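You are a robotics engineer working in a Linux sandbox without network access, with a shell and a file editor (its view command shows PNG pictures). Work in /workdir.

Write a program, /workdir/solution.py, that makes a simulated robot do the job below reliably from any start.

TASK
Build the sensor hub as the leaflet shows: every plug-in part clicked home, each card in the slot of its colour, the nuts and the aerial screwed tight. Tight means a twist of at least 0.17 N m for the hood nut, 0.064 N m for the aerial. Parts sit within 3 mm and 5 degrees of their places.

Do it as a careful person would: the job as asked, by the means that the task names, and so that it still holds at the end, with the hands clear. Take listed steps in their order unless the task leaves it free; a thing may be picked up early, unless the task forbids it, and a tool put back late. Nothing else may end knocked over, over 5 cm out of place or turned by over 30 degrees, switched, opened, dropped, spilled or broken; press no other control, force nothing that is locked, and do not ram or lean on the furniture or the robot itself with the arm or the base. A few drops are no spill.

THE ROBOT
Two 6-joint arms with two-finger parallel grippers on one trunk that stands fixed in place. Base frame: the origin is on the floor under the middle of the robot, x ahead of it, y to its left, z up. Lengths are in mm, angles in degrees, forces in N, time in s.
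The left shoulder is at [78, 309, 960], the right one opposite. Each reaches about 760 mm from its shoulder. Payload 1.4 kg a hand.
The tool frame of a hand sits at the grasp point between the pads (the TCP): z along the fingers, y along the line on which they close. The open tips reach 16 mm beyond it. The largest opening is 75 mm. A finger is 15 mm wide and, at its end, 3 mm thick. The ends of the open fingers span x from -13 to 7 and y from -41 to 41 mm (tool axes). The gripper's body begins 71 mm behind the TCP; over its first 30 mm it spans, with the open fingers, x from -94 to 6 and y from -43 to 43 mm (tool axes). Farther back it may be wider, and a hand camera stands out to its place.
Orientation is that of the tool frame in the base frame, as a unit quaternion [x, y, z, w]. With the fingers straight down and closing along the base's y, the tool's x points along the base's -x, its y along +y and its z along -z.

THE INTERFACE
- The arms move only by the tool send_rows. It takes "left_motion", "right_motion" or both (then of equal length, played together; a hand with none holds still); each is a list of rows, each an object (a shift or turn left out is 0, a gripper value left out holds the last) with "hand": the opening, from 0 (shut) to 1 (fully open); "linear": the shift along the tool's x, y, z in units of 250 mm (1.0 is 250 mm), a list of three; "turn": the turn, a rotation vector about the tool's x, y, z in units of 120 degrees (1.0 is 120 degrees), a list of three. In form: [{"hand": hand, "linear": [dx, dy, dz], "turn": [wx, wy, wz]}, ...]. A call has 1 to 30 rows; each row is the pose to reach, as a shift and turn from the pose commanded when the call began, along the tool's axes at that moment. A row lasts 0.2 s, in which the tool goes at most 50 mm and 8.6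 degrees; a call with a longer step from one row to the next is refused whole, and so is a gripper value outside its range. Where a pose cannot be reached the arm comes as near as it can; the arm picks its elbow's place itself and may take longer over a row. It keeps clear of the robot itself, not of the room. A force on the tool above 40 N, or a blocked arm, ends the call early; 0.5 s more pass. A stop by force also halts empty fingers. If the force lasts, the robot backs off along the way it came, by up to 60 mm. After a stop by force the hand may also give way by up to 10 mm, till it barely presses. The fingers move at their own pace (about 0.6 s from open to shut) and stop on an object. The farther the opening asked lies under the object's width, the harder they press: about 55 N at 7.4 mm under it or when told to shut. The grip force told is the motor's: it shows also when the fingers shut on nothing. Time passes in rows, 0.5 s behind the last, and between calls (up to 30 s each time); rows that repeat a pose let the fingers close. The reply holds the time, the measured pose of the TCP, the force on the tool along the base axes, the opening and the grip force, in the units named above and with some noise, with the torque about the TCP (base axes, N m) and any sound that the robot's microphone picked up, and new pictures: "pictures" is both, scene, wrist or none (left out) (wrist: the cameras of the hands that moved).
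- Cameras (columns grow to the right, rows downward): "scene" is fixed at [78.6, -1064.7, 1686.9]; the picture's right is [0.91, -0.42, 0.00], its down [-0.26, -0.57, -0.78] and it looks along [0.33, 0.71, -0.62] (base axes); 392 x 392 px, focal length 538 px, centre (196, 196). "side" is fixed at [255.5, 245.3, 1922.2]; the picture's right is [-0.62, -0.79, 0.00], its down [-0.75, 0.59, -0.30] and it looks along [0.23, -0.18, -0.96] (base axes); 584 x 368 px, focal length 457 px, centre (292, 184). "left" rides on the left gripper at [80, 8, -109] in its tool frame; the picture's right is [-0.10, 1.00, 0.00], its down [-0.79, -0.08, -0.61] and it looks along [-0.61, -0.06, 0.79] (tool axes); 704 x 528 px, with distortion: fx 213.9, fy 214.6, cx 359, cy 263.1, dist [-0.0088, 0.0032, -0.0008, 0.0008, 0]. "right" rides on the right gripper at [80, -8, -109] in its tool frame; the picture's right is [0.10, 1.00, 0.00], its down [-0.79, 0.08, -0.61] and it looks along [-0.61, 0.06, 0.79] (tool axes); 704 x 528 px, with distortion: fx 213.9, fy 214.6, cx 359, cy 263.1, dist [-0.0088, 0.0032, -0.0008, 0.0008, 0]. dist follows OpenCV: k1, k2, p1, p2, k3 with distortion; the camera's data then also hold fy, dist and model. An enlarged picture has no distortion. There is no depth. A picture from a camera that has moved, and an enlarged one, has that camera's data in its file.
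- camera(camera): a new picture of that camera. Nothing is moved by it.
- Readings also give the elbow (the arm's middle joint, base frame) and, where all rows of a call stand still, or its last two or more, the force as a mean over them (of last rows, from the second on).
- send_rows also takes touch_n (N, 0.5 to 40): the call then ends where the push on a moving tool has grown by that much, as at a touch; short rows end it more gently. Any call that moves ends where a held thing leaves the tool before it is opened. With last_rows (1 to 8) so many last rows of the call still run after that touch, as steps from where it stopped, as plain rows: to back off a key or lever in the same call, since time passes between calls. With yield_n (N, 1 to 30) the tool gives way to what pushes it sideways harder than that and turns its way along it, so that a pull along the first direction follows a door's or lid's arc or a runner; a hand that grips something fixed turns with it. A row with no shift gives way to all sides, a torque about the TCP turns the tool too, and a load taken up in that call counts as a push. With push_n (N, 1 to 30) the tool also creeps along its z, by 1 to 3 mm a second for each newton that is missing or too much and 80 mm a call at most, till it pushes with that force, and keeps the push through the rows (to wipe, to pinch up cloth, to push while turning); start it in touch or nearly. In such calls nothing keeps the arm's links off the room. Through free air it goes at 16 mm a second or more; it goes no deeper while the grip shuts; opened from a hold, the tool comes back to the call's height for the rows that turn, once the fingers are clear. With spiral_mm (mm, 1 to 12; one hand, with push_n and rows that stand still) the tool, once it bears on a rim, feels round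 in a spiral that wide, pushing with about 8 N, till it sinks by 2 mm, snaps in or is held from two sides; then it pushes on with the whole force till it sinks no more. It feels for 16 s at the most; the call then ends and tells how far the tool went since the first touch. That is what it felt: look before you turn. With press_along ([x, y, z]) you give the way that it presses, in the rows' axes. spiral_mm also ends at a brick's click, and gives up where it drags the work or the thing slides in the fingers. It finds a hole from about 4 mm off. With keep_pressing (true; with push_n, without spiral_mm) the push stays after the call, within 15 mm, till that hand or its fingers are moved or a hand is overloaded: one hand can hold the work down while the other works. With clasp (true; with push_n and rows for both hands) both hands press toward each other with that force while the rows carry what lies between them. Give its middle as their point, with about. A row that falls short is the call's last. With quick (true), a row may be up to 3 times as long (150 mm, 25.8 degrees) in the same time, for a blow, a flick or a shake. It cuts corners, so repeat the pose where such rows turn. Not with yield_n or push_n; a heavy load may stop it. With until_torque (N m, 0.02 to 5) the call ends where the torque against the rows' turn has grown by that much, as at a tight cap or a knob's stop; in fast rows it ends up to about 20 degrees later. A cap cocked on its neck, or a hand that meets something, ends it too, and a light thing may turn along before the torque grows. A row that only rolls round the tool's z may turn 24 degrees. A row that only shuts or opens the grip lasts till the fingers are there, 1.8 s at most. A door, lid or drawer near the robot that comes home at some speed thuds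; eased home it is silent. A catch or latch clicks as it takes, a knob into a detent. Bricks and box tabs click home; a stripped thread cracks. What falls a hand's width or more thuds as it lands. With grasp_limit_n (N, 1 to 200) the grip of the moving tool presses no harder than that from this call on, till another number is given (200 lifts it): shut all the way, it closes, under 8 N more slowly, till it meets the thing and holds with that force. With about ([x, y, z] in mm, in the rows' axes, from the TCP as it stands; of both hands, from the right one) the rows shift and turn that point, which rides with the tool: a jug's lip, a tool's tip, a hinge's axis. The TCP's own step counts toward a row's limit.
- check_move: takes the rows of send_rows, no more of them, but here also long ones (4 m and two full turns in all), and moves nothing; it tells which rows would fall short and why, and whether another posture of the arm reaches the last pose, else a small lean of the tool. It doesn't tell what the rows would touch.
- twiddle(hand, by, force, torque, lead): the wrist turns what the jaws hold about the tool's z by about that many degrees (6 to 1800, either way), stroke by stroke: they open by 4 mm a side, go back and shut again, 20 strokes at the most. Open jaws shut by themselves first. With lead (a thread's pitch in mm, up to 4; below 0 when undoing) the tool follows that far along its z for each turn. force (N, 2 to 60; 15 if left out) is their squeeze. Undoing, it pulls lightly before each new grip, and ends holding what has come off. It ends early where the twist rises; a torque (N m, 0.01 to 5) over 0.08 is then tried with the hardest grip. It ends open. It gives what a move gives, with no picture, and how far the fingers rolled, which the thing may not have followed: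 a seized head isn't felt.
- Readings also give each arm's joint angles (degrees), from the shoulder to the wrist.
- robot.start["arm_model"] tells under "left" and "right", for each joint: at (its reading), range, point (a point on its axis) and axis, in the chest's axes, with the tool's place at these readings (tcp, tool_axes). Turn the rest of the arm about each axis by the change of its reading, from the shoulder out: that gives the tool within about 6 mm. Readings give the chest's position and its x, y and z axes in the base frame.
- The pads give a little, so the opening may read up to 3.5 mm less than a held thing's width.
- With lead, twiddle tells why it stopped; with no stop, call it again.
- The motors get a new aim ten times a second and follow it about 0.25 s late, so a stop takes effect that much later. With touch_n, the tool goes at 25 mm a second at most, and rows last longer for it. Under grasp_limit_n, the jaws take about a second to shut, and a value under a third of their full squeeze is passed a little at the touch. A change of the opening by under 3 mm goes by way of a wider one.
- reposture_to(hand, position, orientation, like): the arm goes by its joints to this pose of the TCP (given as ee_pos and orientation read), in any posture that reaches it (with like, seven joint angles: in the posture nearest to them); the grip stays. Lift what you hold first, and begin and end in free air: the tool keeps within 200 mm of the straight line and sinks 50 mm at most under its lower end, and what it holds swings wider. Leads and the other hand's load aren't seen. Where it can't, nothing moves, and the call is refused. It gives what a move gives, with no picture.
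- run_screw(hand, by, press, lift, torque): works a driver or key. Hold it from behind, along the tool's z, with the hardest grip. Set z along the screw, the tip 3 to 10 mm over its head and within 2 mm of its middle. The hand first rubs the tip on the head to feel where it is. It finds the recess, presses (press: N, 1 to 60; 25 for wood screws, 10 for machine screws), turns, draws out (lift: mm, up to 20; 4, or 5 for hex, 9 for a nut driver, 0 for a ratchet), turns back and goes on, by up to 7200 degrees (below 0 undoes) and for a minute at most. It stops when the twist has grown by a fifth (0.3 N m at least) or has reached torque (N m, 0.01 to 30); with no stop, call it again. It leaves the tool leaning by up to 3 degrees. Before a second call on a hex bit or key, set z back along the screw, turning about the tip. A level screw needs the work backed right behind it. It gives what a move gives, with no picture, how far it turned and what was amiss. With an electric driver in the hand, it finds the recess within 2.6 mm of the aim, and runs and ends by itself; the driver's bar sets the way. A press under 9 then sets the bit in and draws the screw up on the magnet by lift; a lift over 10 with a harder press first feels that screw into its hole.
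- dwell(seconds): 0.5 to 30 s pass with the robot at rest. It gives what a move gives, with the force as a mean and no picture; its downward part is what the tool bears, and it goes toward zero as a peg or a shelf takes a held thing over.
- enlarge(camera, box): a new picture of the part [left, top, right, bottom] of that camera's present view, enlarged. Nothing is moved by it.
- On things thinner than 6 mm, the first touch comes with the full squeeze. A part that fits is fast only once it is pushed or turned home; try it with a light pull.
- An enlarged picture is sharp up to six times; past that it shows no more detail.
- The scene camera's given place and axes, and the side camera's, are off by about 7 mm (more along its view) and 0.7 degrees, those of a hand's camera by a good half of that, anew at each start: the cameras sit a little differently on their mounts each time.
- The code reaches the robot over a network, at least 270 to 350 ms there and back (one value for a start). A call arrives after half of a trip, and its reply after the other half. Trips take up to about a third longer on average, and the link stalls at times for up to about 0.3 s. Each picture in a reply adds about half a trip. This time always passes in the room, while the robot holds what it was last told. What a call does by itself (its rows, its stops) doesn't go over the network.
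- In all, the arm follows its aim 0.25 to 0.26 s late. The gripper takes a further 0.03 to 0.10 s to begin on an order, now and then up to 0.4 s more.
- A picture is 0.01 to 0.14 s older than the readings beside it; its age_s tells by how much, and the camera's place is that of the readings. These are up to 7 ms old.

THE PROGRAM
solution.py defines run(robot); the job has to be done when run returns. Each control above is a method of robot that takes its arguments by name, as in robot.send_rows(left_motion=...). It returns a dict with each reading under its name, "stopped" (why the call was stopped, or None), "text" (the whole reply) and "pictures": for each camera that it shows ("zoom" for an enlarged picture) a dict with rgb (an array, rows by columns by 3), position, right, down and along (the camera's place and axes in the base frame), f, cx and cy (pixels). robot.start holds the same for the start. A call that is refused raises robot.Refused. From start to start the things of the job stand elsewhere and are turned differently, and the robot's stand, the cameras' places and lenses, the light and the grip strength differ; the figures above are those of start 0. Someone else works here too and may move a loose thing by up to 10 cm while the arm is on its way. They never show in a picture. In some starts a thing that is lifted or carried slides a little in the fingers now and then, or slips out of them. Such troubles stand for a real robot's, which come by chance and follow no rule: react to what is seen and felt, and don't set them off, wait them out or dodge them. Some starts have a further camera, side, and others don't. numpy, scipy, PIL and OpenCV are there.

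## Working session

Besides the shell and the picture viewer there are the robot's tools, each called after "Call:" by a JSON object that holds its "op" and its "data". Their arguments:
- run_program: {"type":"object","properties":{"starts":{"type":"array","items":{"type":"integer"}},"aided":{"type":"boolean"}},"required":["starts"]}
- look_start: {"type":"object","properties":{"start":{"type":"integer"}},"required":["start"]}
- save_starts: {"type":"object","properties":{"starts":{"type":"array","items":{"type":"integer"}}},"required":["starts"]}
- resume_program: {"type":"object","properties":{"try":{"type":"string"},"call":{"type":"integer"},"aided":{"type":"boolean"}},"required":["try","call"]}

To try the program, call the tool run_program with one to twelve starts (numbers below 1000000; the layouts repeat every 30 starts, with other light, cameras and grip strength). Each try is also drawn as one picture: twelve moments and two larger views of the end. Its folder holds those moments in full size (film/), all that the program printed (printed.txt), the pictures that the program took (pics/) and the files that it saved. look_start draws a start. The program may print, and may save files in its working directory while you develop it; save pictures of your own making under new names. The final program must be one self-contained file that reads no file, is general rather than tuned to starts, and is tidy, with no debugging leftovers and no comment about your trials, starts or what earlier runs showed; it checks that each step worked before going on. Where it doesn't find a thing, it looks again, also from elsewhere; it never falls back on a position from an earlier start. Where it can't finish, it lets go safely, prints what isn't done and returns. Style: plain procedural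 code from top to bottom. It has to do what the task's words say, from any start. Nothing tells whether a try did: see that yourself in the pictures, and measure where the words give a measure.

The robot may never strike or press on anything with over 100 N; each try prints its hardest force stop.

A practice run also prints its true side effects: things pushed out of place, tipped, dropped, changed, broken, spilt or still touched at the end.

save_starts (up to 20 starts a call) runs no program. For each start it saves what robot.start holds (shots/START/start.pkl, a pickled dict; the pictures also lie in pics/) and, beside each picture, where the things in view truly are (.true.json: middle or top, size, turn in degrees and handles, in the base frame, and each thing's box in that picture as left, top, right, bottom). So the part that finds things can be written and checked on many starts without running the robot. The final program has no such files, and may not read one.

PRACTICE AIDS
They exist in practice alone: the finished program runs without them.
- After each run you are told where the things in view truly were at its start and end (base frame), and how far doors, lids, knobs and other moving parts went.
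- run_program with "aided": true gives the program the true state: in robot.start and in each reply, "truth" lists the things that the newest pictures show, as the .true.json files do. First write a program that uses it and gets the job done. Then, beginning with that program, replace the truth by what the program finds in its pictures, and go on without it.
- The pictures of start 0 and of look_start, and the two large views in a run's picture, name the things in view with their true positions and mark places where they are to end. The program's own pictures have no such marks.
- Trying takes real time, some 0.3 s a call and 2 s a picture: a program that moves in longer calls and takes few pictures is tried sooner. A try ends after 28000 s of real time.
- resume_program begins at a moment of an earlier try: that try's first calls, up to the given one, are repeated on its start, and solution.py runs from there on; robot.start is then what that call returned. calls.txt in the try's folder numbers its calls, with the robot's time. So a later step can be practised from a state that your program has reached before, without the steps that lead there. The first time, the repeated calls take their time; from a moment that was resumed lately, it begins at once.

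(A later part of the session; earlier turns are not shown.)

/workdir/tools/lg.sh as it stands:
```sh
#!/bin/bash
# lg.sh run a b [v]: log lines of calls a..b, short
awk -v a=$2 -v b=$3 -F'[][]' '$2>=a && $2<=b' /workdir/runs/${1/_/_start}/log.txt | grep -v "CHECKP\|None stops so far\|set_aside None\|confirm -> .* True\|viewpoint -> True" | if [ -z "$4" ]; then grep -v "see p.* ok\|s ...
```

```bash
cd /workdir && python3 tools/ev.py 030 | cut -c1-420
```

```text
030_start20 surveyed@51 blue:lg0 > relay:rf0 > flex:rf0 > nut:lf0 lose(nut)@105!105 DRAG [412.8 20.] 
  [129] t245 BOARD board:lc48 lose(board)@135!135 board:lc48 > board:lf20 E 
  [180] t383 BLUE blue:lg2 H E P 
  [221] t468 YELLOW yellow:lg10 H E P 
  [260] t549 RED red:lg1 H E P  relay✓  relay✓  relay✓  fuse✓ 
  [393] t849 FUSE fuse:lf55 > fuse:lf10 P 
  [428] t921 HOOD hood:rf36 > hood:rf20 E 
  [475] t1017 NUT nut:lf0 {tug3.4h5.6} E {rise0.8} <left@559> S 
  [574] t1238 NUT nut:rf0 {tug4.2h5.5} E {rise0.5} <left@657> S 
  [671] t1454 FLEX flex:rf28 e!689[1.7 -3.9 4.9 e!700[-0.5 -3.7 2.7 e!717[-0.7 -7. 5.5 P  flex✓  flex✓ 
  [771] t1712 FLEX flex:rf48 e!793[6.1 8.4 4.6 E <reach@806> P <pop@807> 
  [809] t1808 TERMINAL terminal:rf36 e!828[-1.4 2.6 5.4 P 
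  [838] t1888 TERMINAL terminal:rf20 > terminal:rf0 P 
  [877] t1987 TERMINAL terminal:rf28 > terminal:rf0 E P 
  [913] t2068 AERIAL aerial:rf0 {tug4.1h1.7} E {rise1.3} S
030_start21 surveyed@55 red:lg2 > fuse:rf0 > terminal:rf0 > nut:rf0 > DRAG [447.6 -43.1] 
  [137] t272 BOARD relay:lf0 > board:lf47 > board:lf28 E 
  [195] t421 BLUE blue:rg0 <reach@216> H E P 
  [237] t514 YELLOW yellow:lg21 H E P 
  [278] t599 RED red:lg1 H E P  relay✓ 
  [341] t740 RELAY relay:lf43 <force@360> e!361[0.1 2.7 5.6 E P 
  [376] t820 RELAY relay:lf48 > relay:rf10 E P  fuse✓  fuse✓  hood✓ 
  [487] t1072 NUT nut:lf4 {tug4.2h5.0} E {rise0.8} S 
  [584] t1292 NUT nut:rf0 {tug3.9h5.5} E <tq@614> {rise1.3} <left@681> S  flex✓  flex✓  flex✓ 
  [751] t1675 FLEX flex:rf36 > flex:rf0 P 
  [784] t1755 TERMINAL terminal:rf0 e!800[-1.2 1.7 6.3 P  terminal✓  terminal✓ 
  [845] t1913 AERIAL aerial:rf0 {tug4.1h-5.6} E {rise12.8} s!876 {tug3.7h6.9} e!892[-1.2 0.6 7.3 {tug4.1h8.3} e!908[-2. 0.5 8. {tug2.8h3.9} E {rise0.7} S
030_start22 surveyed@51 yellow:lg1 > <left@61> lose(yellow)@61 fuse:lf0 > DRAG [431.2 24.]  board✓ 
  [132] t270 BLUE blue:lc0 > blue:rg1 H E P 
  [186] t379 YELLOW yellow:lg0 H E P 
  [227] t460 RED red:lg0 H E P  relay✓ 
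  [288] t596 RELAY relay:lf0 > <left@299> lose(relay)@299 relay:lf0 > relay:rf10 E P 
  [342] t715 RELAY relay:lf28 > relay:lf20 E P  fuse✓ 
  [400] t837 FUSE fuse:rf28 lose(fuse)@405!405 fuse:rf28 P  hood✓ 
  [461] t957 NUT nut:lf0 {tug3.0h5.5} E {rise0.5} <left@540> S 
  [555] t1162 NUT nut:lr36 > nut:rf0 {tug3.9h5.2} E {rise1.0} <left@652> S  flex✓  flex✓  flex✓ 
  [723] t1535 FLEX flex:rf0 e!740[-0.2 1.5 4.6 E P  terminal✓  terminal✓ 
  [790] t1700 TERMINAL terminal:rf36 > terminal:rf0 P 
  [825] t1771 AERIAL aerial:rf4 {tug3.4h3.2} e!851[-2. -0.9 7.1 {tug3.7h2.5} E <tq@868> {rise0.7} <tq@887> <tq@904> <tq@923> <tq@946> S
030_start23 surveyed@51 red:lg2 > DRAG [443.4 3.8]  board✓ 
  [116] t242 BLUE blue:lc10 > blue:rg1 H E P 
  [170] t364 YELLOW yellow:lg1 H E P 
  [210] t448 RED red:rg1 H E P  relay✓  relay✓ 
  [293] t645 RELAY relay:lf28 > relay:rf20 E P  fuse✓  fuse✓ 
  [375] t838 HOOD hood:rf43 e!409[2.5 -1. 6.4 e!420[-3.5 2. 12.4 E 
  [444] t977 NUT nut:rf0 > nut:lf0 lose(nut)@467!467 nut:rf0 > nut:lf0 lose(nut)@497!497 <left@498> nut:rf0 > nut:lf0 {tug2.8h5.2} E {rise0.5} <left@608> S 
  [627] t1392 NUT nut:rc10 > nut:lc52 > nut:rf0 {tug2.7h4.4} E {rise0.6} <left@746> S  flex✓  flex✓  flex✓  flex✓  terminal✓ 
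  [875] t1993 TERMINAL terminal:rf0 e!895[-3.8 -4.3 5.7 - P  terminal✓ 
  [924] t2119 AERIAL aerial:rf7 {tug4.8h1.4} E <tq@953> {rise1.5} <tq@993> S
030_start24 surveyed@54 blue:rc0 > flex:rf0 > terminal:rf0 > nut:lf0 > DRAG [421.6 -20.6] 
  [133] t254 BOARD yellow:lg28 > relay:lf10 > board:lf35 > board:lf9 E 
  [210] t429 BLUE blue:rg1 H E P 
  [250] t514 YELLOW yellow:lg27 H e!289[-3.2 0.4 18.9 E P 
  [303] t615 RED red:lc10(w38.0/32.3)!312 red:lc20!314 red:lc0 > red:lg1 H E P 
  [368] t755 RELAY relay:rf28 > relay:rf0 E P  relay✓ 
  [427] t896 RELAY relay:rc62 > relay:rf10 E P  fuse✓ 
  [483] t1029 FUSE lose(fuse)@483 lose(fuse)@486 lose(fuse)@489 lose(fuse)@492 lose(fuse)@495 lose(fuse)@498 lose(fuse)@501 lose(fuse)@504 lose(fuse)@507 lose(fuse)@510 lose(fuse)@513 lose(fuse)@516 lose(fuse)@519 lose(fuse)@522 lose(fuse)@525 lose(fuse)@528 lose(fuse)@531 lose(fuse)@534 **NOTDONE** 
  [534] t1104 HOOD lose(hood)@543 lose(hood)@547 lose(hood)@549 lose(hood)@551 lose(hood)@553 lose(hood)@555 lose(hood)@557 lose(hood)@559 lose(hood)@561 lose(hood)@563 lose(hood)@565 lose(hood)@567 lose(hood)@569 lose(hood)@571 lose(hood)@573 lose(hood)@575 lose(hood)@577 lose(hood)@579 **NOTDONE** 
  [579] t1214 NUT **NOTDONE** 
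  [579] t1214 NUT **NOTDONE**  flex✓  flex✓ 
  [624] t1322 FLEX flex:rf55 E <reach@650> P 
  [653] t1394 FLEX flex:rf55 > flex:rf0!671 flex:rf0 E P  terminal✓  terminal✓  terminal✓ 
  [742] t1600 AERIAL **NOTDONE**
030_start25 surveyed@52 red:lg0 > flex:rf0 > terminal:rf0 > terminal:rf0 > nut:lf0 > DRAG [402. 40.1] 
  [152] t279 BOARD board:lf19 e!180[2.5 0.9 6.3 e!191[1.8 0.5 6.2 0.8 E 
  [213] t414 BLUE blue:lg0 H E P 
  [250] t487 YELLOW yellow:lg10 H E P 
  [291] t567 RED red:lg1 H E P 
  [332] t649 RELAY relay:lf43 > relay:rf20 E P 
  [373] t746 RELAY relay:lf43 > relay:lf20 E P 
  [410] t830 RELAY relay:lr62!412 lose(relay)@412 lose(relay)@417 relay:lr62 > lose(relay)@434 relay:lf10!438 relay:lf10 E P  fuse✓  fuse✓ 
  [505] t1038 HOOD hood:rf28 e!537[-1.8 2.6 9.5 E 
  [550] t1122 NUT nut:lf0 {tug3.1h5.3} E {rise0.2} <tq@598> <left@641> S 
  [655] t1350 NUT nut:rf0 {tug2.9h5.4} E {rise0.5} <left@737> S 
  [755] t1563 FLEX flex:rf28 <reach@773> E <reach@776> P <pop@777> 
  [779] t1616 FLEX flex:rf10 lineup!790 > flex:rf10 > flex:rf28 <reach@829> e!830[-2.5 -1.3 3. E <reach@843> <reach@848> P  flex✓  flex✓  terminal✓  terminal✓  terminal✓ 
  [947] t1997 AERIAL aerial:rf1 {tug4.5h1.4} E <tq@975> {rise1.5} S
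030_start26 surveyed@55 relay:rf10 > relay:lf0 > flex:rf0 > flex:lf0 > flex:lf0 > nut:rf0 > DRAG [428.6 -2.1] 
  [170] t332 BOARD relay:lf0 lose(relay)@173!175 board:lf41 > board:lf9 e!215[0.5 2.9 6.8 0.8 E 
  [228] t467 BLUE blue:lf49 lose(blue)@234!234 blue:lg20!241 blue:lc20 > blue:lg1 H e!292[-3.8 0.9 19.1 E P 
  [306] t611 YELLOW yellow:lg1 H E P 
  [348] t697 RED red:lc43 > red:lg1 H E P  relay✓  relay✓  relay✓  fuse✓ 
  [484] t1003 FUSE fuse:lf52 > fuse:rf0 e!520[-5.8 -11.5 -0.5 e!529[-6.8 -12.4 0.3 P 
  [541] t1137 HOOD hood:rf20 e!573[-0.8 2. 13.4 e!584[1.7 -1.3 10.8 0 e!605[-0.3 3. 12.1 E 
  [618] t1279 NUT nut:rf0 > nut:lf0 {tug3.8h4.5} E {rise0.5} <left@718> S 
  [736] t1549 NUT nut:rf0 {tug3.7h5.5} E {rise0.9} <left@816> S  flex✓  flex✓  flex✓ 
  [897] t1917 FLEX flex:rf28 e!914[-0.2 -3.4 5.7 e!924[1.6 -7.6 9.3 P  terminal✓  terminal✓ 
  [984] t2144 TERMINAL terminal:rf43 > terminal:rf0 P 
  [1017] t2217 AERIAL aerial:rf1 {tug3.9h2.7} E {rise0.6} S
030_start27 surveyed@53 relay:rf10 > relay:lf0 > terminal:rf0 > DRAG [414.1 0.9] 
  [122] t235 BOARD yellow:lg11 > board:lf36 > board:lf10 e!177[1. 3.9 6.7 E 
  [190] t378 BLUE blue:lg43 H E P 
  [229] t457 YELLOW yellow:lg1 H E P 
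  [270] t544 RED red:lg0 H E P  relay✓  relay✓  relay✓  fuse✓ 
  [392] t820 FUSE fuse:lf52 e!410[-14.5 13.1 2.4 E P  hood✓ 
  [460] t980 NUT nut:lf0 {tug4.5h5.5} E {rise0.6} <left@539> S 
  [554] t1189 NUT nut:rr43 > nut:rf0 {tug3.4h4.4} E {rise0.8} <left@654> S  flex✓  flex✓  flex✓ 
  [731] t1587 FLEX flex:rf0 > flex:rf0 E P  terminal✓ 
  [794] t1734 TERMINAL terminal:rf0 > terminal:rf0 P 
  [832] t1823 TERMINAL terminal:rf48 > terminal:rf0 E P 
  [870] t1913 AERIAL aerial:rf0 {tug3.5h3.1} E {rise0.5} S
030_start28 surveyed@52 relay:rf0 > relay:rf0 > fuse:rf0 > flex:rf0 > terminal:rf10 > DRAG [461.7 -38.4] 
  [149] t287 BOARD blue:lg9!154 blue:lc0 > yellow:lc10 > board:lr62(w0.1/45.0)!193 board:lr62 lose(board)@195!196 board:lr62 > lose(board)@211 board:lf28 e!251[1.3 1.8 6.4 E 
  [264] t529 BLUE blue:lg1 H E P 
  [304] t608 YELLOW yellow:lg1 H E P 
  [344] t691 RED red:lg27 > red:lg1 H E P  relay✓  relay✓ 
  [434] t897 RELAY relay:lf28 > relay:rf36 E P  fuse✓ 
  [488] t1027 FUSE fuse:lr55 > lose(fuse)@502 fuse:lf28 P  hood✓ 
  [560] t1168 NUT nut:lf4 {tug4.7h5.4} E {rise1.1} <tq@634> <left@654> S 
  [672] t1410 NUT nut:rf0 {tug4.1h4.6} E {rise0.9} <left@754> S  flex✓ 
  [788] t1678 FLEX flex:rf0 > flex:rf10 P 
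  [822] t1761 FLEX flex:rf0 > flex:rf0 P 
  [856] t1838 FLEX flex:rf28 > flex:rf0 P  terminal✓  terminal✓  terminal✓ 
  [950] t2053 AERIAL aerial:rf4 {tug3.6h3.0} E <tq@980> {rise0.9} <tq@1005> <tq@1022> S
030_start29 surveyed@52 red:lg1 > relay:lf0 > DRAG [430.7 -23.4]  board✓ 
  [132] t264 BLUE blue:lg36 H E P 
  [172] t340 YELLOW yellow:lg1 H E P 
  [214] t426 RED red:lg1 H E P  relay✓  relay✓ 
  [296] t609 RELAY relay:lf0 > relay:rf0 E P  fuse✓ 
  [355] t742 FUSE fuse:lf20 e!374[2.8 0.3 6.5 P 
  [383] t813 HOOD hood:rf28 e!416[-1.5 4.8 11.9 e!427[-1.1 2.5 11.1 0 e!448[-1.7 6.5 11.8 e!459[-2. 5.6 11.8 e!479[-1.5 4.9 12.6 e!490[-1.6 3.6 11.1 0 > hood:rf20 <left@512> lose(hood)@512!512 hood:rf36 E 
  [577] t1175 NUT nut:rf0 > nut:lf0 {tug2.7h5.4} E {rise0.7} <tq@641> <left@685> S 
  [700] t1442 NUT nut:rr36 lose(nut)@704!705 nut:rr43 > nut:rf0 {tug4.0h5.2} E {rise0.6} <left@805> S  flex✓  flex✓  flex✓  flex✓ 
  [888] t1859 TERMINAL terminal:rf0 e!904[-0.5 1. 6.5 P  terminal✓ 
  [935] t1981 TERMINAL terminal:rf20 > terminal:rf0 P 
  [968] t2051 AERIAL aerial:rf0 {tug2.9h7.9} e!994[-1.4 0.4 8. {tug4.2h2.0} E <tq@1011> {rise1.2} <tq@1041> <tq@1069> S
030_start392 surveyed@50 relay:rf10 > flex:rf0 > flex:rf0 > flex:lf0 > terminal:rf0 > terminal:rf0 > nut:lf0 > DRAG [416.9 -18.]  board✓ 
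  [217] t442 BLUE blue:lc10 > blue:lg1 H E P 
  [273] t547 YELLOW yellow:lg1 H e!310[-2.8 0.6 19.9 E P  red✓  relay✓  relay✓  relay✓  fuse✓  fuse✓  hood✓ 
  [489] t1024 NUT nut:lf0 {tug3.2h5.9} E {rise0.3} <left@572> S 
  [588] t1234 NUT nut:rr48 > nut:rf0 {tug2.2h4.9} E {rise1.4} <left@687> S  flex✓  flex✓ 
  [750] t1601 FLEX flex:rf0 e!766[-2.5 1.5 3.5 P 
  [777] t1668 FLEX flex:rf28 E P <pop@802> 
  [803] t1727 TERMINAL terminal:rf0 lose(terminal)@808!808 terminal:rf0 e!826[-0.2 1.7 7.5 E P  terminal✓  terminal✓ 
  [884] t1934 AERIAL aerial:rf0 {tug4.1h3.5} E {rise0.8} S
030_start404 surveyed@62 yellow:lg1 > relay:lf0 > fuse:lf0 > flex:rf0 > flex:rf0 > flex:rf0 > terminal:lf0 > terminal:rf20 > terminal:lf0 > nut:rr0 > lose(relay)@222 DRAG [424.1 27.7] 
  [242] t489 BOARD fuse:lf0 > board:lc59 > lose(board)@274 board:lf1 E 
  [308] t651 BLUE blue:lf49 lose(blue)@314!314 blue:lf47 lose(blue)@324!324 blue:lf47 E P 
  [358] t760 YELLOW yellow:lg1 H E P 
  [399] t843 RED red:lg10 H E P  relay✓  relay✓ 
  [481] t1031 RELAY relay:lc62!493 relay:lc62!496 relay:lc62 > relay:lf20 E P  fuse✓  fuse✓  hood✓ 
  [604] t1316 NUT nut:rr43 > nut:lf0 {tug3.5h5.5} E {rise0.3} <left@697> S 
  [713] t1573 NUT nut:rf0 {tug1.9h4.0} E {rise0.3} <left@791> S  flex✓  flex✓  flex✓ 
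  [872] t1949 FLEX flex:rr57 > lose(flex)@890 flex:rf0 P  terminal✓ 
  [935] t2101 TERMINAL terminal:rf0 e!954[-2.2 -1.6 6.6 P  terminal✓ 
  [981] t2218 AERIAL aerial:rf4 {tug1.3h1.4} E {rise0.5} <tq@1018> <tq@1035> <tq@1054> <tq@1072> <tq@1089> <tq@1106> <tq@1124> <tq@1146> S
```

View /workdir/runs/030_start24/film.png

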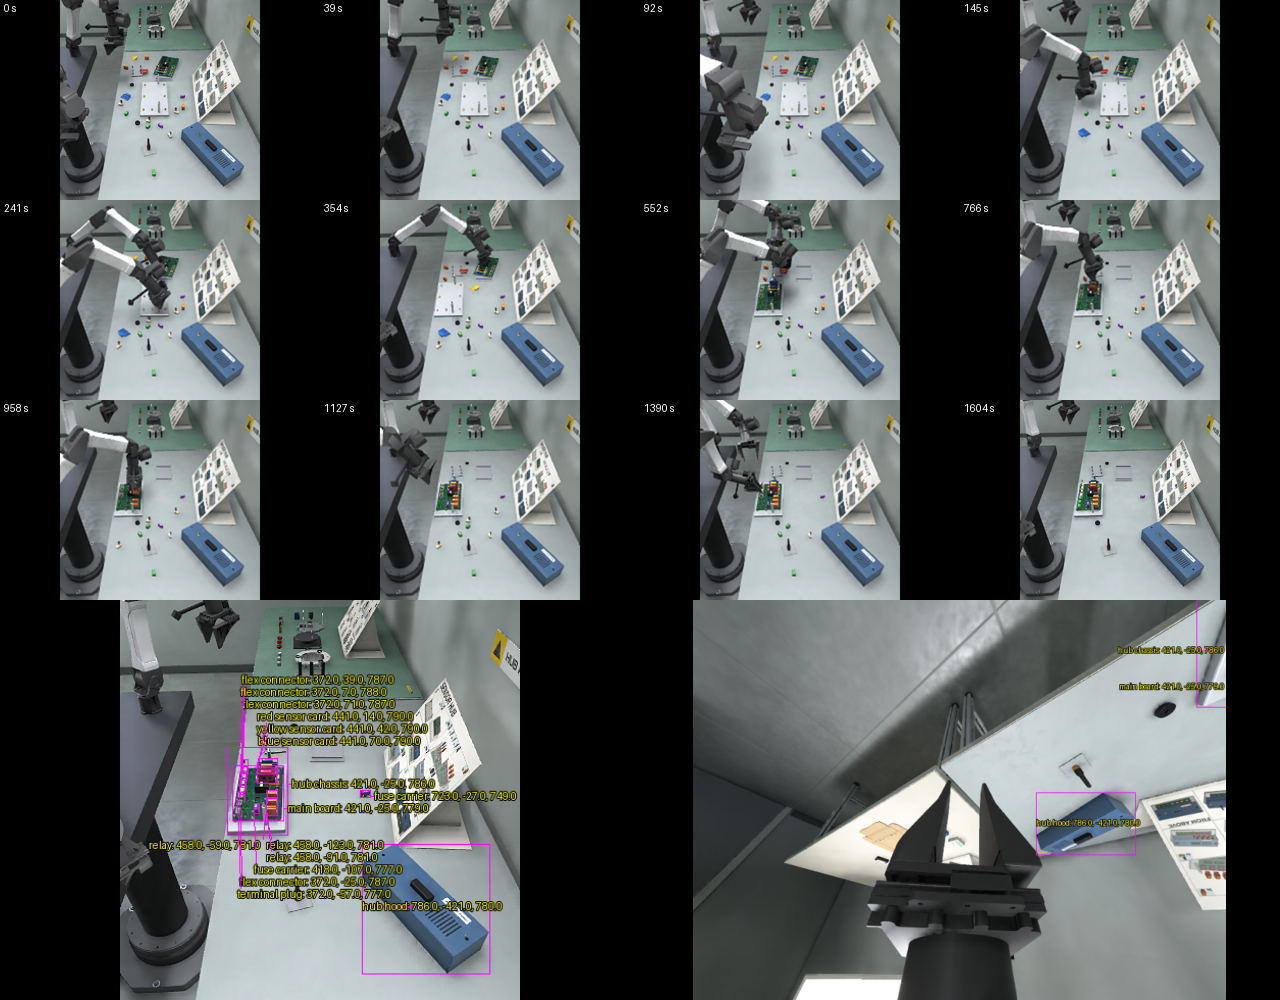

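```bash
cd /workdir && W=190 tools/lg.sh 030_20 794 809 v | grep -v "viewpoint"; echo; W=190 tools/lg.sh 030_25 768 779 v| grep -v "viewpoint"; echo; W=190 tools/lg.sh 030_392 792 803 v| grep -v "viewpoint"
```

```text
[795] see p795 r hood ok sh 0.60 chi 21 srch 11 d [1.1 -0.1 0.5 -0.6 0 -0 ] sd [0.3 1.2 0.2 0.2 0.2 0.5] 0.3s
[795] see p795 r board ok sh 0.68 chi 15 srch 11 d [0.7 0.8 0.7 0.5 0.1 0.1] sd [0.3 1.4 0.5 0.3 0.2 0.3] 0.6s
[795] see p795 r chassis ok sh 0.67 chi 29 srch 11 d [-0.1 -2.2 0.4 -0.4 -0.2 -0.7] sd [1 3.8 14.6 11.2 0.5 0.8] 0.3s
[795] see p795 r flex NO sh 0.65 chi 23 srch 34 d [0.2 -0.6 0.1 8.7 0.8 -7.3] sd [0.9 3.1 1.1 1.8 1.6 1.9] 0.2s
[795] see p795 r flex NO sh 0.65 chi -1 srch 67 d [0.2 -0.6 0 8.9 0.8 -7.5] sd [0.9 3.2 1.1 1.8 1.6 1.9] 0.2s
[796] see p796 l hood ok sh 0.80 chi 4 srch 12 d [-0.6 0.1 -0 0.2 0.1 0.1] sd [2 1.1 0.6 0.2 0.2 0.2] 0.4s
[796] see p796 l board NO sh 0.52 chi -1 srch 11 d [0.1 0.6 -0.2 -0.1 -0 -0 ] sd [2.9 0.9 1.3 0.4 0.2 0.2] 0.6s
[796] see p796 l chassis ok sh 0.83 chi 6 srch 11 d [0.2 -0.2 0.4 -0.1 0.3 0 ] sd [8.1 2.3 3 1.8 0.5 0.3] 0.2s
[796] see p796 l flex ok sh 0.70 chi 5 srch 35 d [-0.1 -2.2 -0.6 5.3 -2.9 1.1] sd [21.2 7.2 11.8 4.3 4.9 4.4] 0.4s
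[796] t1774 tuck_in [-1 1] from [7.8 4.6 8.3 3.1 -1.6 -4.5]
[797] t1781 settle -> [0.6 2.9 0.7] F[-1 -0 1]
[798] t1783 bear -> [1.5 -1.5 0.5] F[0 -0 2]
[799] t1790 tuck_in -> [-0.6 -0.1 -0.3 -0.3 0.1 -0.1] F[-1 0 2]
[800] see p800 r hood ok sh 0.73 chi 34 srch 15 d [-0.9 -5.1 -1.7 -1.3 0.1 -0.8] sd [0.4 1.2 0.2 0.2 0.2 0.6] 0.3s
[800] see p800 r board ok sh 0.68 chi 3 srch 14 d [0.4 1.3 0.3 0.4 0.1 -0.2] sd [0.3 1.5 0.6 0.3 0.2 0.3] 0.7s
[800] see p800 r chassis NO sh 0.73 chi 96 srch 13 d [1.5 -6.7 3.6 0.2 -0.4 -0.4] sd [1.2 1.2 0.8 0.6 0.5 0.9] 0.3s
[800] see p800 r flex ok sh 0.69 chi 11 srch 25 d [-0.4 4.1 0.6 1.4 0.2 -3.3] sd [0.9 3.7 0.7 2.1 1.7 2.6] 0.2s
[801] see p801 l hood ok sh 0.78 chi 7 srch 12 d [-0.5 0.4 -0 0.3 0.2 0.2] sd [2.1 1.1 0.6 0.2 0.2 0.2] 0.3s
[801] see p801 l board NO sh 0.52 chi -1 srch 11 d [-0.4 0.8 -0.3 -0.2 -0.2 -0.4] sd [2.9 0.9 1.4 0.3 0.2 0.2] 0.5s
[801] see p801 l chassis ok sh 0.87 chi 7 srch 11 d [0 -0 0.4 -0.1 0.3 0 ] sd [7.9 2.3 2.9 1.8 0.4 0.3] 0.2s
[801] see p801 l flex ok sh 0.70 chi 9 srch 17 d [0.2 -1 -0.2 2.7 -0.6 -2.1] sd [84.7 29.4 36 7.8 16.5 7.6] 0.4s
[801] t1790 has_entered -> flex True [-0.5 -0.3 0.9 0.8 2.2 -1.5]
[805] t1802 grip_anew -> True width 23.0
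[806] > send_rows None right hand out of reach, approached as far as the arm can: row 6 (row 6: the arm would meet the robot's body; short by 14.0 mm and 2.0 degrees) | heard: snap
[806] t1804 push_home -> True [-0.3 -4.1 -5.6 -1 0.7 0 ]
[807] > reposture_to None heard: pop
[809] t1808 do_job -> flex DONE=True cpu 329
[809] t1808 do_job ===== terminal [32 -48]
[809] t1808 pick right terminal fit w22 open38 tilt36 at [640.5 -130 740 ] y-102.0 l0.0 q[20 67 52 26 107 30]

[768] see p768 r hood ok sh 0.85 chi 19 srch 13 d [1.2 -3.5 3.1 0.2 -0.7 -0.4] sd [0.3 1.2 0.5 0.2 0.2 0.4] 0.2s
[768] see p768 r board ok sh 0.88 chi 20 srch 13 d [-0.8 0.7 0.4 -0.2 0.2 0 ] sd [0.5 1.4 1 0.4 0.3 0.4] 0.4s
[768] see p768 r chassis ok sh 0.73 chi 19 srch 11 d [-1.2 -1.5 1.3 -0.2 0.4 0.4] sd [0.4 1.1 1.8 1.1 0.5 0.5] 0.2s
[768] see p768 r flex ok sh 0.61 chi 7 srch 21 d [-0.3 -4.2 2.3 2.4 1.2 1.1] sd [0.6 3.2 1.6 1.8 1.7 2.4] 0.1s
[768] t1595 tuck_in [1 -1] from [0.3 -1.7 11.4 0.7 0.7 -0.2]
[771] t1601 settle -> [1.5 2.5 0.5] F[0 -0 -0]
[772] t1604 bear -> [0.6 0.1 0.5] F[1 1 2]
[773] > send_rows None right hand out of reach, approached as far as the arm can: row 8 (row 8: the arm would meet the robot's body; short by 6.0 mm and 1.0 degrees)
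[773] t1607 tuck_in -> [-0.7 -2.3 2.4 6.8 7.1 0.6] F[2 0 3]
[774] see p774 r hood ok sh 0.75 chi 22 srch 16 d [-1.4 -1.7 -2.1 0.8 0.2 -0.3] sd [0.9 2.7 1.4 0.7 0.3 0.6] 0.2s
[774] see p774 r board ok sh 0.83 chi 30 srch 16 d [1.2 -1.1 0.8 -0.7 -0.1 0.8] sd [0.5 1.7 0.9 0.4 0.3 0.4] 0.4s
[774] see p774 r chassis ok sh 0.55 chi 19 srch 14 d [-1.4 -0.2 0.7 -0 -0.1 0.3] sd [1.1 2 2.9 1.3 0.6 0.8] 0.2s
[774] see p774 r flex ok sh 0.59 chi 5 srch 21 d [1.3 -1.1 0.7 -0.5 -2.9 0.8] sd [0.6 3.3 1.5 1.9 1.7 2.6] 0.1s
[774] t1607 has_entered -> flex True [0.2 1.1 3.3 6.9 6.7 0.6]
[776] > send_rows None right hand out of reach, approached as far as the arm can: row 6 (row 6: the arm would meet the robot's body; short by 11.0 mm and 2.0 degrees) | heard: snap
[776] t1612 push_home -> True [1.3 -2.9 -3.4 -0.2 -0.3 0.6]
[777] > reposture_to None heard: pop
[779] t1616 do_job -> flex DONE=True cpu 272
[779] t1616 do_job ===== flex [-64 -48]
[779] t1616 pick right flex fit w12 open28 tilt10 at [334.8 -167.1 740 ] y-45.9 l0.1 q[30 25 128 27 79 -105]

[792] see p792 r hood ok sh 0.77 chi 16 srch 11 d [-0.6 -1.2 0.3 0.4 -0.3 -0.6] sd [0.3 1.1 0.4 0.2 0.1 0.2] 0.3s
[792] see p792 r board ok sh 0.65 chi 21 srch 11 d [0.9 -0.6 0.1 -0.7 -0 0.1] sd [0.3 1 0.8 0.3 0.2 0.2] 0.6s
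[792] see p792 r chassis ok sh 0.93 chi 18 srch 10 d [-0.5 -0.1 0.3 -0.2 -0.2 -0.4] sd [0.7 1.9 4.3 3 0.5 0.5] 0.3s
[792] see p792 r flex NO sh 0.62 chi 79 srch 21 d [-0.3 7.3 -1.2 6.3 0.4 -2.8] sd [0.7 3.1 1.9 1.8 1.7 2 ] 0.2s
[792] see p792 r flex NO sh 0.61 chi -1 srch 64 d [-0.2 7.7 -1.3 6.5 0.2 -4 ] sd [0.7 3.1 1.9 1.8 1.6 1.9] 0.2s
[792] t1698 tuck_in [1 -1] from [-0.3 0.1 12.1 -0.2 0.1 0.3]
[793] t1702 settle -> [1.1 2.6 0.3] F[2 2 -2]
[794] t1704 bear -> [0.8 -0.7 0.2] F[-2 -1 4]
[795] t1711 tuck_in -> [1.8 -0.4 1.3 0.4 -0.4 0.3] F[-0 -0 0]
[796] see p796 r hood ok sh 0.73 chi 16 srch 15 d [0.5 0 0 1.1 -0.2 -0.5] sd [0.3 1.2 0.3 0.3 0.2 0.3] 0.4s
[796] see p796 r board ok sh 0.60 chi 29 srch 14 d [1.1 0.2 -0.1 -0.9 0.1 0.4] sd [0.3 1.1 0.8 0.4 0.2 0.3] 0.6s
[796] see p796 r chassis ok sh 0.93 chi 15 srch 12 d [-0.3 0.1 0.3 -0.3 -0.1 -0.4] sd [0.9 2.9 10.7 8.1 0.6 0.6] 0.2s
[796] see p796 r flex ok sh 0.62 chi 5 srch 22 d [-0.3 -0.3 -0.6 -2.6 0.6 -1.8] sd [0.7 3.3 1.3 1.9 1.6 2.5] 0.1s
[796] t1711 has_entered -> flex True [1 -1.1 1.6 -0.6 -0.1 0.1]
[800] t1721 grip_anew -> True width 22.7
[801] > send_rows None heard: snap
[801] t1724 push_home -> True [0.1 -3.6 -3.2 -0.5 0.1 0.3]
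[802] > send_rows None heard: pop
[803] t1727 do_job -> flex DONE=True cpu 273
[803] t1727 do_job ===== terminal [32 -48]
[803] t1727 pick right terminal fit w14 open30 tilt0 at [473.1 -276.3 740 ] y-165.6 l0.0 q[5 49 84 42 92 -8]
```

```bash
cd /workdir && cat src/f_move.py src/b_arm.py src/h_plan.py
```

```text
# ---------------------------------------------------------------- moving the arms

# In degrees of command: each joint's friction, and how unevenly it slips.
FRICTION = vec(0.25, 0.23, 0.46, 0.55, 0.42, 0.42)
JERK = vec(0.09, 0.15, 0.28, 0.26, 0.11, 0.11)
JOINT_SETS = np.array(list(itertools.product((0, 1), repeat=6))[1:])
SHOULDER = np.eye(6)[1]
WEIGHTS = {'board': 1.6, 'hood': 2.6}


def levers(hand, point, q=None):
    """How a point that rides with the tool shifts and turns for a degree of each joint."""
    q = ARMS[hand]['q'] if q is None else q
    local = inv(tool_pose(hand, q)) @ shift(*point)
    return np.array([twist(shift(*-point) @ tool_pose(hand, q + 0.01 * e) @ local) for e in np.eye(6)]) * 100


def yielding(hand, point, q=None):
    """How far the command has to lead the joints for each newton and newton metre that the tool exerts at a point."""
    return np.degrees(levers(hand, point, q) * np.repeat((0.18 / np.pi, 1), 3) / STIFFNESS[:, None])


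def stretch(hand, q):
    """How far out from the shoulder the wrist is, in metres. The shoulder's friction and sag grow with that."""
    return norm(apply(chain(hand, q), vec(-44, 0, -186))[:2]) / 1000


def resting(hand, q=None):
    """The command under which an arm stays at the joint readings q, or where it is, with its load."""
    q, thing = ARMS[hand]['q'] if q is None else q, ARMS[hand]['held']
    aim = q + SHOULDER * (0.13 - 0.55 * stretch(hand, q))
    if thing is not None and thing['kind'] in WEIGHTS:
        aim += WEIGHTS[thing['kind']] * yielding(hand, (tool_pose(hand, q) @ own_pose(thing))[:3, 3], q)[:, 2]
    return aim


def sync(hand):
    """Gives the arm an absolute command, so that the command that later rows start from is known."""
    arm = ARMS[hand]
    arm['aim'] = np.clip(resting(hand), LOWEST + 1, HIGHEST - 1)
    pose, arm['synced'] = shoulder(hand) @ chain(hand, arm['aim']), True
    try:
        call('reposture_to', hand=hand, position=pose[:3, 3].tolist(), like=np.insert(arm['aim'], 2, 0).tolist(),
             orientation=Rotation.from_matrix(pose[:3, :3]).as_quat().tolist())
    except WORLD['robot'].Refused:
        arm['aim'] = arm['q']


def aim_of(hand):
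    if not ARMS[hand]['synced']:
        sync(hand)
    return ARMS[hand]['aim']


def paced(hand, aims, pace):
    """Joint commands, one a row, that pass through the aims at no more than pace (mm a row)."""
    rows = []
    for a, b in zip(aims, aims[1:]):
        poses = np.array([chain(hand, q) for q in np.linspace(a, b, 7)])
        steps = twist(inv(poses[:-1]) @ poses[1:])
        length = 6 * max(np.linalg.norm(steps[:, :3], axis=1).max(), 5.5 * np.linalg.norm(steps[:, 3:], axis=1).max())
        rows += list(np.linspace(a, b, int(length / pace) + 2)[1:])
    return rows


def play(rows, opening=None, **options):
    """Runs each hand's command through its list of joint aims, one a row. Tells whether nothing stopped it."""
    pace = 130 if options.get('quick') else 46
    rows = {hand: paced(hand, [aim_of(hand), *np.clip(aims, LOWEST - 1, HIGHEST + 1)], pace) for hand, aims in rows.items()}
    count = max(map(len, rows.values()))
    for begun in range(0, count, 30):
        motions = {}
        for hand, aims in rows.items():
            part = [aims[min(i, len(aims) - 1)] for i in range(begun, min(count, begun + 30))]
            steps = twist(inv(chain(hand, ARMS[hand]['aim'])) @ np.array([chain(hand, q) for q in part]))
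            motions[hand + '_motion'] = [{'linear': (s[:3] / 250).tolist(), 'turn': (s[3:] / 120).tolist()} for s in steps]
            if opening is not None:
                motions[hand + '_motion'][0]['hand'] = float(np.clip(opening / 75, 0, 1))
            ARMS[hand]['aim'] = part[-1]
        call('send_rows', **motions, **options)
        if not all(ARMS[hand]['synced'] for hand in rows):
            return False
    return True


def leading(hand, path, pace):
    """Joint commands for a path of joint readings. They first take up each joint's friction, and then lead it by that."""
    arm = ARMS[hand]
    aim_of(hand)
    steps = np.diff([arm['q'], *path], axis=0)
    ways = np.sign(steps) * (np.abs(steps) > 0.02)
    friction = FRICTION + SHOULDER * 1.55 * stretch(hand, path[-1])
    leads = resting(hand, path[-1]) - path[-1] + ways * (friction + np.maximum(0, ways * arm['stuck']))
    arm['stuck'] = np.clip(arm['stuck'] + 0.15 * ways[-1], -0.5, 0.5)
    return [arm['q'] + leads[0]] + paced(hand, [arm['q'] + leads[0], *(path + leads)], pace)


def follow(hand, path, pace=42, **options):
    """Takes a hand along a path of joint readings through free air. Tells whether it got there."""
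    arm = ARMS[hand]
    play({hand: leading(hand, path, pace)}, **options)
    arm['synced'] &= np.abs(arm['aim'] - resting(hand)).max() < 5
    return arm['synced']


def line(hand, *poses, step=25):
    """Joint readings along straight lines from the tool's present pose through the poses."""
    path, here = [], tool_pose(hand)
    for pose in poses:
        change = twist(inv(here) @ pose)
        count = int(max(norm(change[:3]), 4 * norm(change[3:])) / step) + 1
        path += [joints_for(hand, here @ from_twist(change * (i + 1) / count)) for i in range(count)]
        here = pose
    return path


def slide(hand, *poses, pace=25, **options):
    return follow(hand, line(hand, *poses), pace, **options)


def miss_of(hand, pose, point):
    """How far off the pose the tool is: sideways at the point, in height, and in angle."""
    error = tool_pose(hand) @ inv(pose)
    off = apply(error, point) - point
    return norm(off[:2]), off[2], norm(rotvec(error))


def settle(hand, pose, within, tries, point=None, above=0.0, size=30):
    """Brings the tool close to a pose nearby, or to that far above it on the shoulder's arc, by as few joints as will do.

    The miss is reckoned at a point of a thing of that size, and counts less along the arc."""
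    miss = np.inf
    for _ in range(tries):
        rates = levers(hand, pose[:3, 3] if point is None else point)
        change = joints_for(hand, pose) - ARMS[hand]['q'] + SHOULDER * above / rates[1, 2]
        rates[:, :2] -= np.outer(rates[:, 2], np.clip(rates[1, :2] / rates[1, 2], -1, 1))
        rates *= 1, 1, 0.4, 0.3 + size / 250, 0.3 + size / 250, size / 57
        before, miss = miss, norm(change @ rates)
        if miss < within or miss > max(4, 0.85 * before):
            break
        if miss > 7:
            slide(hand, tool_pose(hand, ARMS[hand]['q'] + change), pace=15)
            continue
        steps = np.array([change @ rates @ np.linalg.pinv(rates * used[:, None]) for used in JOINT_SETS])
        misses = (((steps - change) @ rates) ** 2).sum(1) + JOINT_SETS @ (JERK ** 2 * (rates ** 2).sum(1))
        follow(hand, [ARMS[hand]['q'] + steps[np.argmin(misses)]], 6)


def bear(hand, pose, point, force, arc=0.0):
    """Goes down to a pose and bears on whatever holds the tool back with up to that force.

    It goes the first bit of the way by the shoulder alone, whose arc is truer than a line of all joints."""
    q, rates = ARMS[hand]['q'], levers(hand, point)
    aims = leading(hand, [q - SHOULDER * arc / rates[1, 2]] * (arc > 0) + [joints_for(hand, pose)], 4)
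    return play({hand: aims + paced(hand, [aims[-1], aims[-1] - force * yielding(hand, point)[:, 2]], 5)})


def grip(hand, opening, **options):
    return call('send_rows', **{hand + '_motion': [{'hand': float(np.clip(opening / 75, 0, 1))}]}, **options)


# ---------------------------------------------------------------- kinematics

LOWEST = vec(-148, -88, 30, -88, 2, -118)
HIGHEST = vec(173, 118, 175, 88, 178, 118)
STIFFNESS = vec(80, 80, 80, 20, 10, 10)


def shoulder(hand):
    return shift(60, 300 * SIDE[hand], 960)


def chain(hand, q):
    """The tool's pose seen from the shoulder."""
    s = SIDE[hand]
    return (turn(0, 0, -s * q[0]) @ shift(20, 0, 0) @ turn(0, q[1], 0) @ shift(0, 0, 264)
            @ turn(0, q[2] - 90, 0) @ shift(245, 0, 60) @ turn(0, q[3], 0) @ shift(74, 0, 0)
            @ turn(0, 0, s * (q[4] - 90)) @ turn(-s * q[5], 0, 0) @ turn(0, 90, 0) @ shift(44, 0, 166.3))


def unchain(hand, pose):
    """The joint angles for tool poses seen from the shoulder. Out of reach, the elbow comes out straight."""
    x, y, z, place = (pose[..., :3, i] for i in range(4))
    wrist = place - 166.3 * z - 44 * x
    heading = np.arctan2(wrist[..., 1], wrist[..., 0])
    ahead = np.stack([np.cos(heading), np.sin(heading), 0 * heading], -1)
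    aside = np.stack([-np.sin(heading), np.cos(heading), 0 * heading], -1)
    swing = np.arcsin(np.clip((z * aside).sum(-1), -1, 1))
    pitch = np.arctan2(-z[..., 2], (z * ahead).sum(-1))
    roll = np.arctan2((x * aside).sum(-1), (y * aside).sum(-1))
    out = (wrist * ahead).sum(-1) - 20 - 74 * np.cos(pitch)
    up = wrist[..., 2] + 74 * np.sin(pitch)
    upper, fore = 264, np.hypot(245, 60)
    bend = np.arccos(np.clip((out ** 2 + up ** 2 - upper ** 2 - fore ** 2) / (2 * upper * fore), -1, 1))
    lift = np.arctan2(out, up) - np.arctan2(fore * np.sin(bend), upper + fore * np.cos(bend))
    elbow, s = bend + np.arctan2(60, 245), SIDE[hand]
    return np.degrees(np.stack([-s * heading, lift, elbow, pitch - lift - elbow + np.pi / 2,
                                s * swing + np.pi / 2, -s * roll], -1))


def leeway(q):
    return np.minimum(q - LOWEST, HIGHEST - q).min(-1)


def mount(hand):
    """The hand camera's given pose in the tool frame."""
    s = SIDE[hand]
    right, along = vec(-0.0978 * s, 0.9952, 0), vec(-0.6093, -0.0599 * s, 0.7907)
    return frame(vec(80, 8 * s, -109.1), np.stack([right, np.cross(along, right), along], 1))


# ---------------------------------------------------------------- ways through free space

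PARKED = {hand: shift(250, 520 * s, 1000) @ pointing(40 * s, 10) for hand, s in SIDE.items()}
GRIPPERS = {}
BULGES = np.array([(x, side * y, z) for x, y, z in ((-140, 36, -205), (-140, 36, -132), (-96, 62, -80), (96, 24, -110)) for side in (-1, 1)])


def gripper(opening):
    key = round(opening)
    if key not in GRIPPERS:
        GRIPPERS[key] = finger_shape(key) + WRIST
    return GRIPPERS[key]


def obstacles(*skipped):
    resting = [thing for thing in known(*skipped) if not thing['hand'] and not (thing['home'] and thing['home']['hand'])]
    return np.concatenate([WORLD['leaflet']] + [apply(pose_of(thing), SKINS[thing['kind']]) for thing in resting])


def boxed(points, low, high):
    x, y, z = points.T
    return points[(x > low[0]) & (x < high[0]) & (y > low[1]) & (y < high[1]) & (z > low[2]) & (z < high[2])]


def clearance(bodies, pose, cloud, enough=20.0):
    """How far convex bodies at a pose stay from a cloud of points and from the table, which the fingertips may touch."""
    points = np.array([body['points'] for body in bodies])
    lows, highs = apply(pose, points).min(1), apply(pose, points).max(1)
    gap = min(enough, (lows[:, 2] - TABLE + 3 * (points[:, 0, 2] > 0)).min())
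    near = boxed(cloud, lows.min(0) - gap, highs.max(0) + gap)
    for body, low, high in zip(bodies, lows, highs):
        if len(near) and len(close := boxed(near, low - gap, high + gap)):
            gap = min(gap, (body['planes'] @ inv(pose) @ np.vstack([close.T, np.ones(len(close))])).max(0).min())
    return gap


def load_of(hand):
    """The gripper's bodies and the box round what it holds."""
    thing, bodies = ARMS[hand]['held'], gripper(ARMS[hand]['width'])
    if thing is None:
        return bodies
    corners = CORNERS[thing['kind']]
    return bodies + [solid(apply(own_pose(thing), box(*zip(corners.min(0), corners.max(0)), 'black')['points']), 'black')]


def reach_cost(hand, poses):
    """What it costs to have the tool at poses: more near the joints' limits, near the trunk, and with the arm stretched or folded."""
    q = joints_for(hand, poses)
    spare, elbow, rear = leeway(q), q[..., 2], (poses[..., 0, :3] @ BULGES.T).min(-1) + poses[..., 0, 3]
    excesses = (12 - spare) / 8, (np.abs(elbow - 105) - 40) / 30, (52 - elbow) / 9, (185 - rear) / 25, (q[..., 0] - 56) / 8
    cost = sum(np.maximum(0, excess) ** 2 for excess in excesses)
    return np.where((spare > 2.5) & (rear > 150) & (q[..., 0] < 68), cost, np.inf)


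def raised(pose, height):
    return shift(0, 0, height) @ pose


def approach_cost(hand, poses, height=20):
    """What it costs to bring the tool down to poses from a height above them."""
    return np.maximum(reach_cost(hand, poses), reach_cost(hand, raised(poses, height)))


def limited(q):
    return np.clip(q, LOWEST + 1, HIGHEST - 1)


def route(hand, goal):
    """A path of joint readings to a tool pose: up, over or past everything in the way, and down."""
    start, bodies, cloud = tool_pose(hand), load_of(hand), np.concatenate([obstacles(), arm_points(OTHER[hand])])
    far = norm(twist(inv(start) @ goal) * (1, 1, 1, 2, 2, 2)) > 90
    needed = 15 if far else np.clip(min(clearance(bodies, start, cloud), clearance(bodies, goal, cloud)) - 1, 1, 15)
    points, best = np.concatenate([body['points'] for body in bodies]), None
    for height, inward in itertools.product(range(int(TABLE), 1061, 30), (0, 70, 140)[:1 + 2 * far]):
        up, down = ([limited(joints_for(hand, shift(0, 0, z - pose[2, 3]) @ pose))
                     for z in np.linspace(pose[2, 3], max(height, pose[2, 3]), int(max(0, height - pose[2, 3]) / 45 + 1.99))]
                    for pose in (start, goal))
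        middle = tool_pose(hand, (up[-1] + down[-1]) / 2)
        middle = shift(*inward * unit((shoulder(hand) - middle)[:3, 3] * (1, 1, 0))) @ middle
        if inward and reach_cost(hand, middle) > 6:
            continue
        stops = [up[-1]] + [joints_for(hand, middle)] * (inward > 0) + [down[-1]]
        across = [tool_pose(hand, q) for a, b in zip(stops, stops[1:]) for q in np.linspace(a, b, int(np.abs(a - b).max() / 3) + 3)]
        gap = min(apply(pose, points)[:, 2].min() for pose in across) - TABLE - 45 if far else 20
        gap = min(clearance(bodies, pose, cloud) for pose in across) - needed if gap > 0 else gap - 100
        if best is None or gap > best[0] + 1:
            best = gap, up[1:] + stops[1:-1] + down[::-1]
        if best[0] > -1:
            break
    return best[1]


def edge_points(bodies):
    return np.concatenate([np.linspace(body['points'][a], body['points'][b], 7) for body in bodies for a, b, _, _ in body['edges']])


def arm_points(hand, q=None):
    """Points over an arm's gripper and along its links, now or at the joint readings q."""
    q = ARMS[hand]['q'] if q is None else q
    elbow = apply(shoulder(hand) @ turn(0, 0, -SIDE[hand] * q[0]) @ shift(20, 0, 0) @ turn(0, q[1], 0), vec(0, 0, 264))
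    links = np.linspace(elbow, apply(tool_pose(hand, q), vec(-80, 0, -166)), 12)
    links = (links[:, None] + 35 * np.vstack([np.eye(3), -np.eye(3)])).reshape(-1, 3)
    return np.concatenate([links, apply(tool_pose(hand, q), edge_points(load_of(hand)))])


def arm_gap(hand, q, other_q=None):
    """How far an arm at the joint readings q stays from the other one."""
    return cKDTree(arm_points(OTHER[hand], other_q)).query(arm_points(hand, q), distance_upper_bound=100)[0].min()


def park(hand):
    if norm(tool_pose(hand)[:3, 3] - PARKED[hand][:3, 3]) > 40:
        travel(hand, PARKED[hand], alone=False)


def travel(hand, goal, opening=None, alone=True):
    """Goes to a pose through free air. Unless both hands are to work together, the other one makes way first."""
    if alone:
        park(OTHER[hand])
    if not follow(hand, route(hand, goal), opening=opening):
        holding(hand)
        follow(hand, route(hand, goal), opening=opening)


def viewpoint(hand, target, distance, steep=45, heading=None, working=None):
    """A tool pose from which the hand's camera sees a point past its own fingers, the other arm and the things.

    If the other arm is to work at the point, with the joint readings working, the view runs across its camera's."""
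    outward = np.degrees(np.arctan2(*(target - shoulder(hand)[:3, 3])[1::-1]))
    options, other_view = [], unit(target - camera_pose(OTHER[hand], working)[:3, 3]) * (working is not None)
    for yaw, tilt, far in itertools.product(outward + np.arange(-90, 91, 15), range(-20, 51, 10), distance * vec(1, 1.25, 1.6, 2.2)):
        pose = shift(*target) @ pointing(yaw, tilt) @ inv(shift(*lens(hand)[:3, 3] + far * vec(-0.31, 0, 0.95)))
        if (reach := reach_cost(hand, pose)) < np.inf:
            options.append((far / distance * 2 + abs(tilt + 18 - steep) / 30 + abs(wrap(yaw - (outward if heading is None else heading))) / 60
                            + reach / 4 + 5 * (other_view @ pose[:3, :3] @ vec(-0.31, 0, 0.95)) ** 4, pose))
    cloud, other = obstacles(), cKDTree(arm_points(OTHER[hand], working))
    tall = cKDTree(cloud[cloud[:, 2] > target[2] + 20])
    for _, pose in sorted(options, key=first):
        sight = np.linspace((pose @ lens(hand))[:3, 3], target, 60)
        if (other.query(sight[:-int(3600 / distance)])[0].min() > 15 and tall.query(sight)[0].min() > 8
                and clearance(load_of(hand), pose, cloud, 25) > 20
                and all(arm_gap(hand, joints_for(hand, pose), q) > 70 for q in (None, working))):
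            return pose
    return None
```

```bash
cd /workdir && for f in $(grep -l "heard:.*pop" runs/02[4-9]_start*/log.txt runs/030_start*/log.txt); do echo "== $f"; grep -B2 -A1 "heard:.*pop" $f | grep -v " see p" | cut -c1-170 | head -12; done | head -90; cat tools/raw.py; grep -n "'flex'" src/c_models.py
```

```text
== runs/024_start62/log.txt
[365] t808   has_entered -> fuse True [  -0.8   -0.5    0.5   -1.4   -1.9 -179.3]
[372] t828   push_home -> False [  -0.1    0.4    0.2   -0.1    0.3 -179.6]
[373]    > send_rows None heard: pop
== runs/025_start212/log.txt
[495] t1058 tuck_in [ 1. -1.] from [-29.   -3.9   6.5  -1.8  -1.9  -2.1]
[496]    > send_rows None heard: pop
[498] t1068   settle -> [2.8 3.  1.1] F[ 2.  0. -0.]
== runs/029_start318/log.txt
[1112] t2396   tuck_in -> [ 0.1 -1.5  0.2 -0.1  0.  -0.2] F[1. 0. 0.]
[1112] t2396   push_home -> True [ 0.1 -1.5  0.2 -0.1  0.  -0.2]
[1114]    > send_rows None heard: pop
[1114] t2399 set_aside None
== runs/029_start332/log.txt
[963] t2134   has_entered -> flex True [-1.1 -1.2  0.6  0.4  0.3  0.3]
[964]    > send_rows None heard: pop
[967] t2146   grip_anew -> True width 13.0
== runs/030_start20/log.txt
[806]    > send_rows None right hand out of reach, approached as far as the arm can: row 6 (row 6: the arm would meet the robot's body; short by 14.0 mm and 2.0 degrees) 
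[806] t1804   push_home -> True [-0.3 -4.1 -5.6 -1.   0.7  0. ]
[807]    > reposture_to None heard: pop
[809] t1808 set_aside None
== runs/030_start25/log.txt
[776]    > send_rows None right hand out of reach, approached as far as the arm can: row 6 (row 6: the arm would meet the robot's body; short by 11.0 mm and 2.0 degrees) 
[776] t1612   push_home -> True [ 1.3 -2.9 -3.4 -0.2 -0.3  0.6]
[777]    > reposture_to None heard: pop
[779] t1616 set_aside None
== runs/030_start392/log.txt
[801]    > send_rows None heard: snap
[801] t1724   push_home -> True [ 0.1 -3.6 -3.2 -0.5  0.1  0.3]
[802]    > send_rows None heard: pop
[803] t1727 set_aside None
# raw.py run l|r a b: readings of the calls a..b
import pickle,sys,re,numpy as np
np.set_printoptions(suppress=True,linewidth=200)
c=pickle.load(open('/workdir/runs/%s/calls.pkl'%sys.argv[1].replace('_','_start'),'rb')); h={'l':'left','r':'right'}[sys.argv[2]]
for n in range(int(sys.argv[3]),int(sys.argv[4])+1):
    name,arg,rep,ex=c[n-1]
    if name=='enlarge': continue
    print(re.sub(r' +',' ',f"{n} {name[:4]} t{rep['time']:.0f} {np.round(rep[h+'_ee_pos'],1)} F{np.round(rep[h+'_contact_force']).astype(int)} Tz{rep[h+'_wrist_torque'][2]} w{rep[h+'_grip_width']} g{rep[h+'_grasp_force']:.0f} q6 {ex[h]['q'][5]:.1f} lag {ex[h]['aim'][5]-ex[h]['q'][5]:.1f} {(rep['stopped'] or '')[11:50]}"))
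79:          'flex': [(-96, -48), (-64, -48), (-32, -48), (0, -48)], 'terminal': [(32, -48), (64, -48), (96, -48)]}
81:           'flex': (28.6, 16.6, 4.2, 'cream', 5), 'terminal': (26.6, 18.6, 6, 'green', 5)}
124:    'flex': [box((-12, 12), (-6.1, 6.1), (0, 12), 'cream', 1), box(span(5.1, 2.9), (-8.3, -6), (1, 3.4), 'cream'),
```

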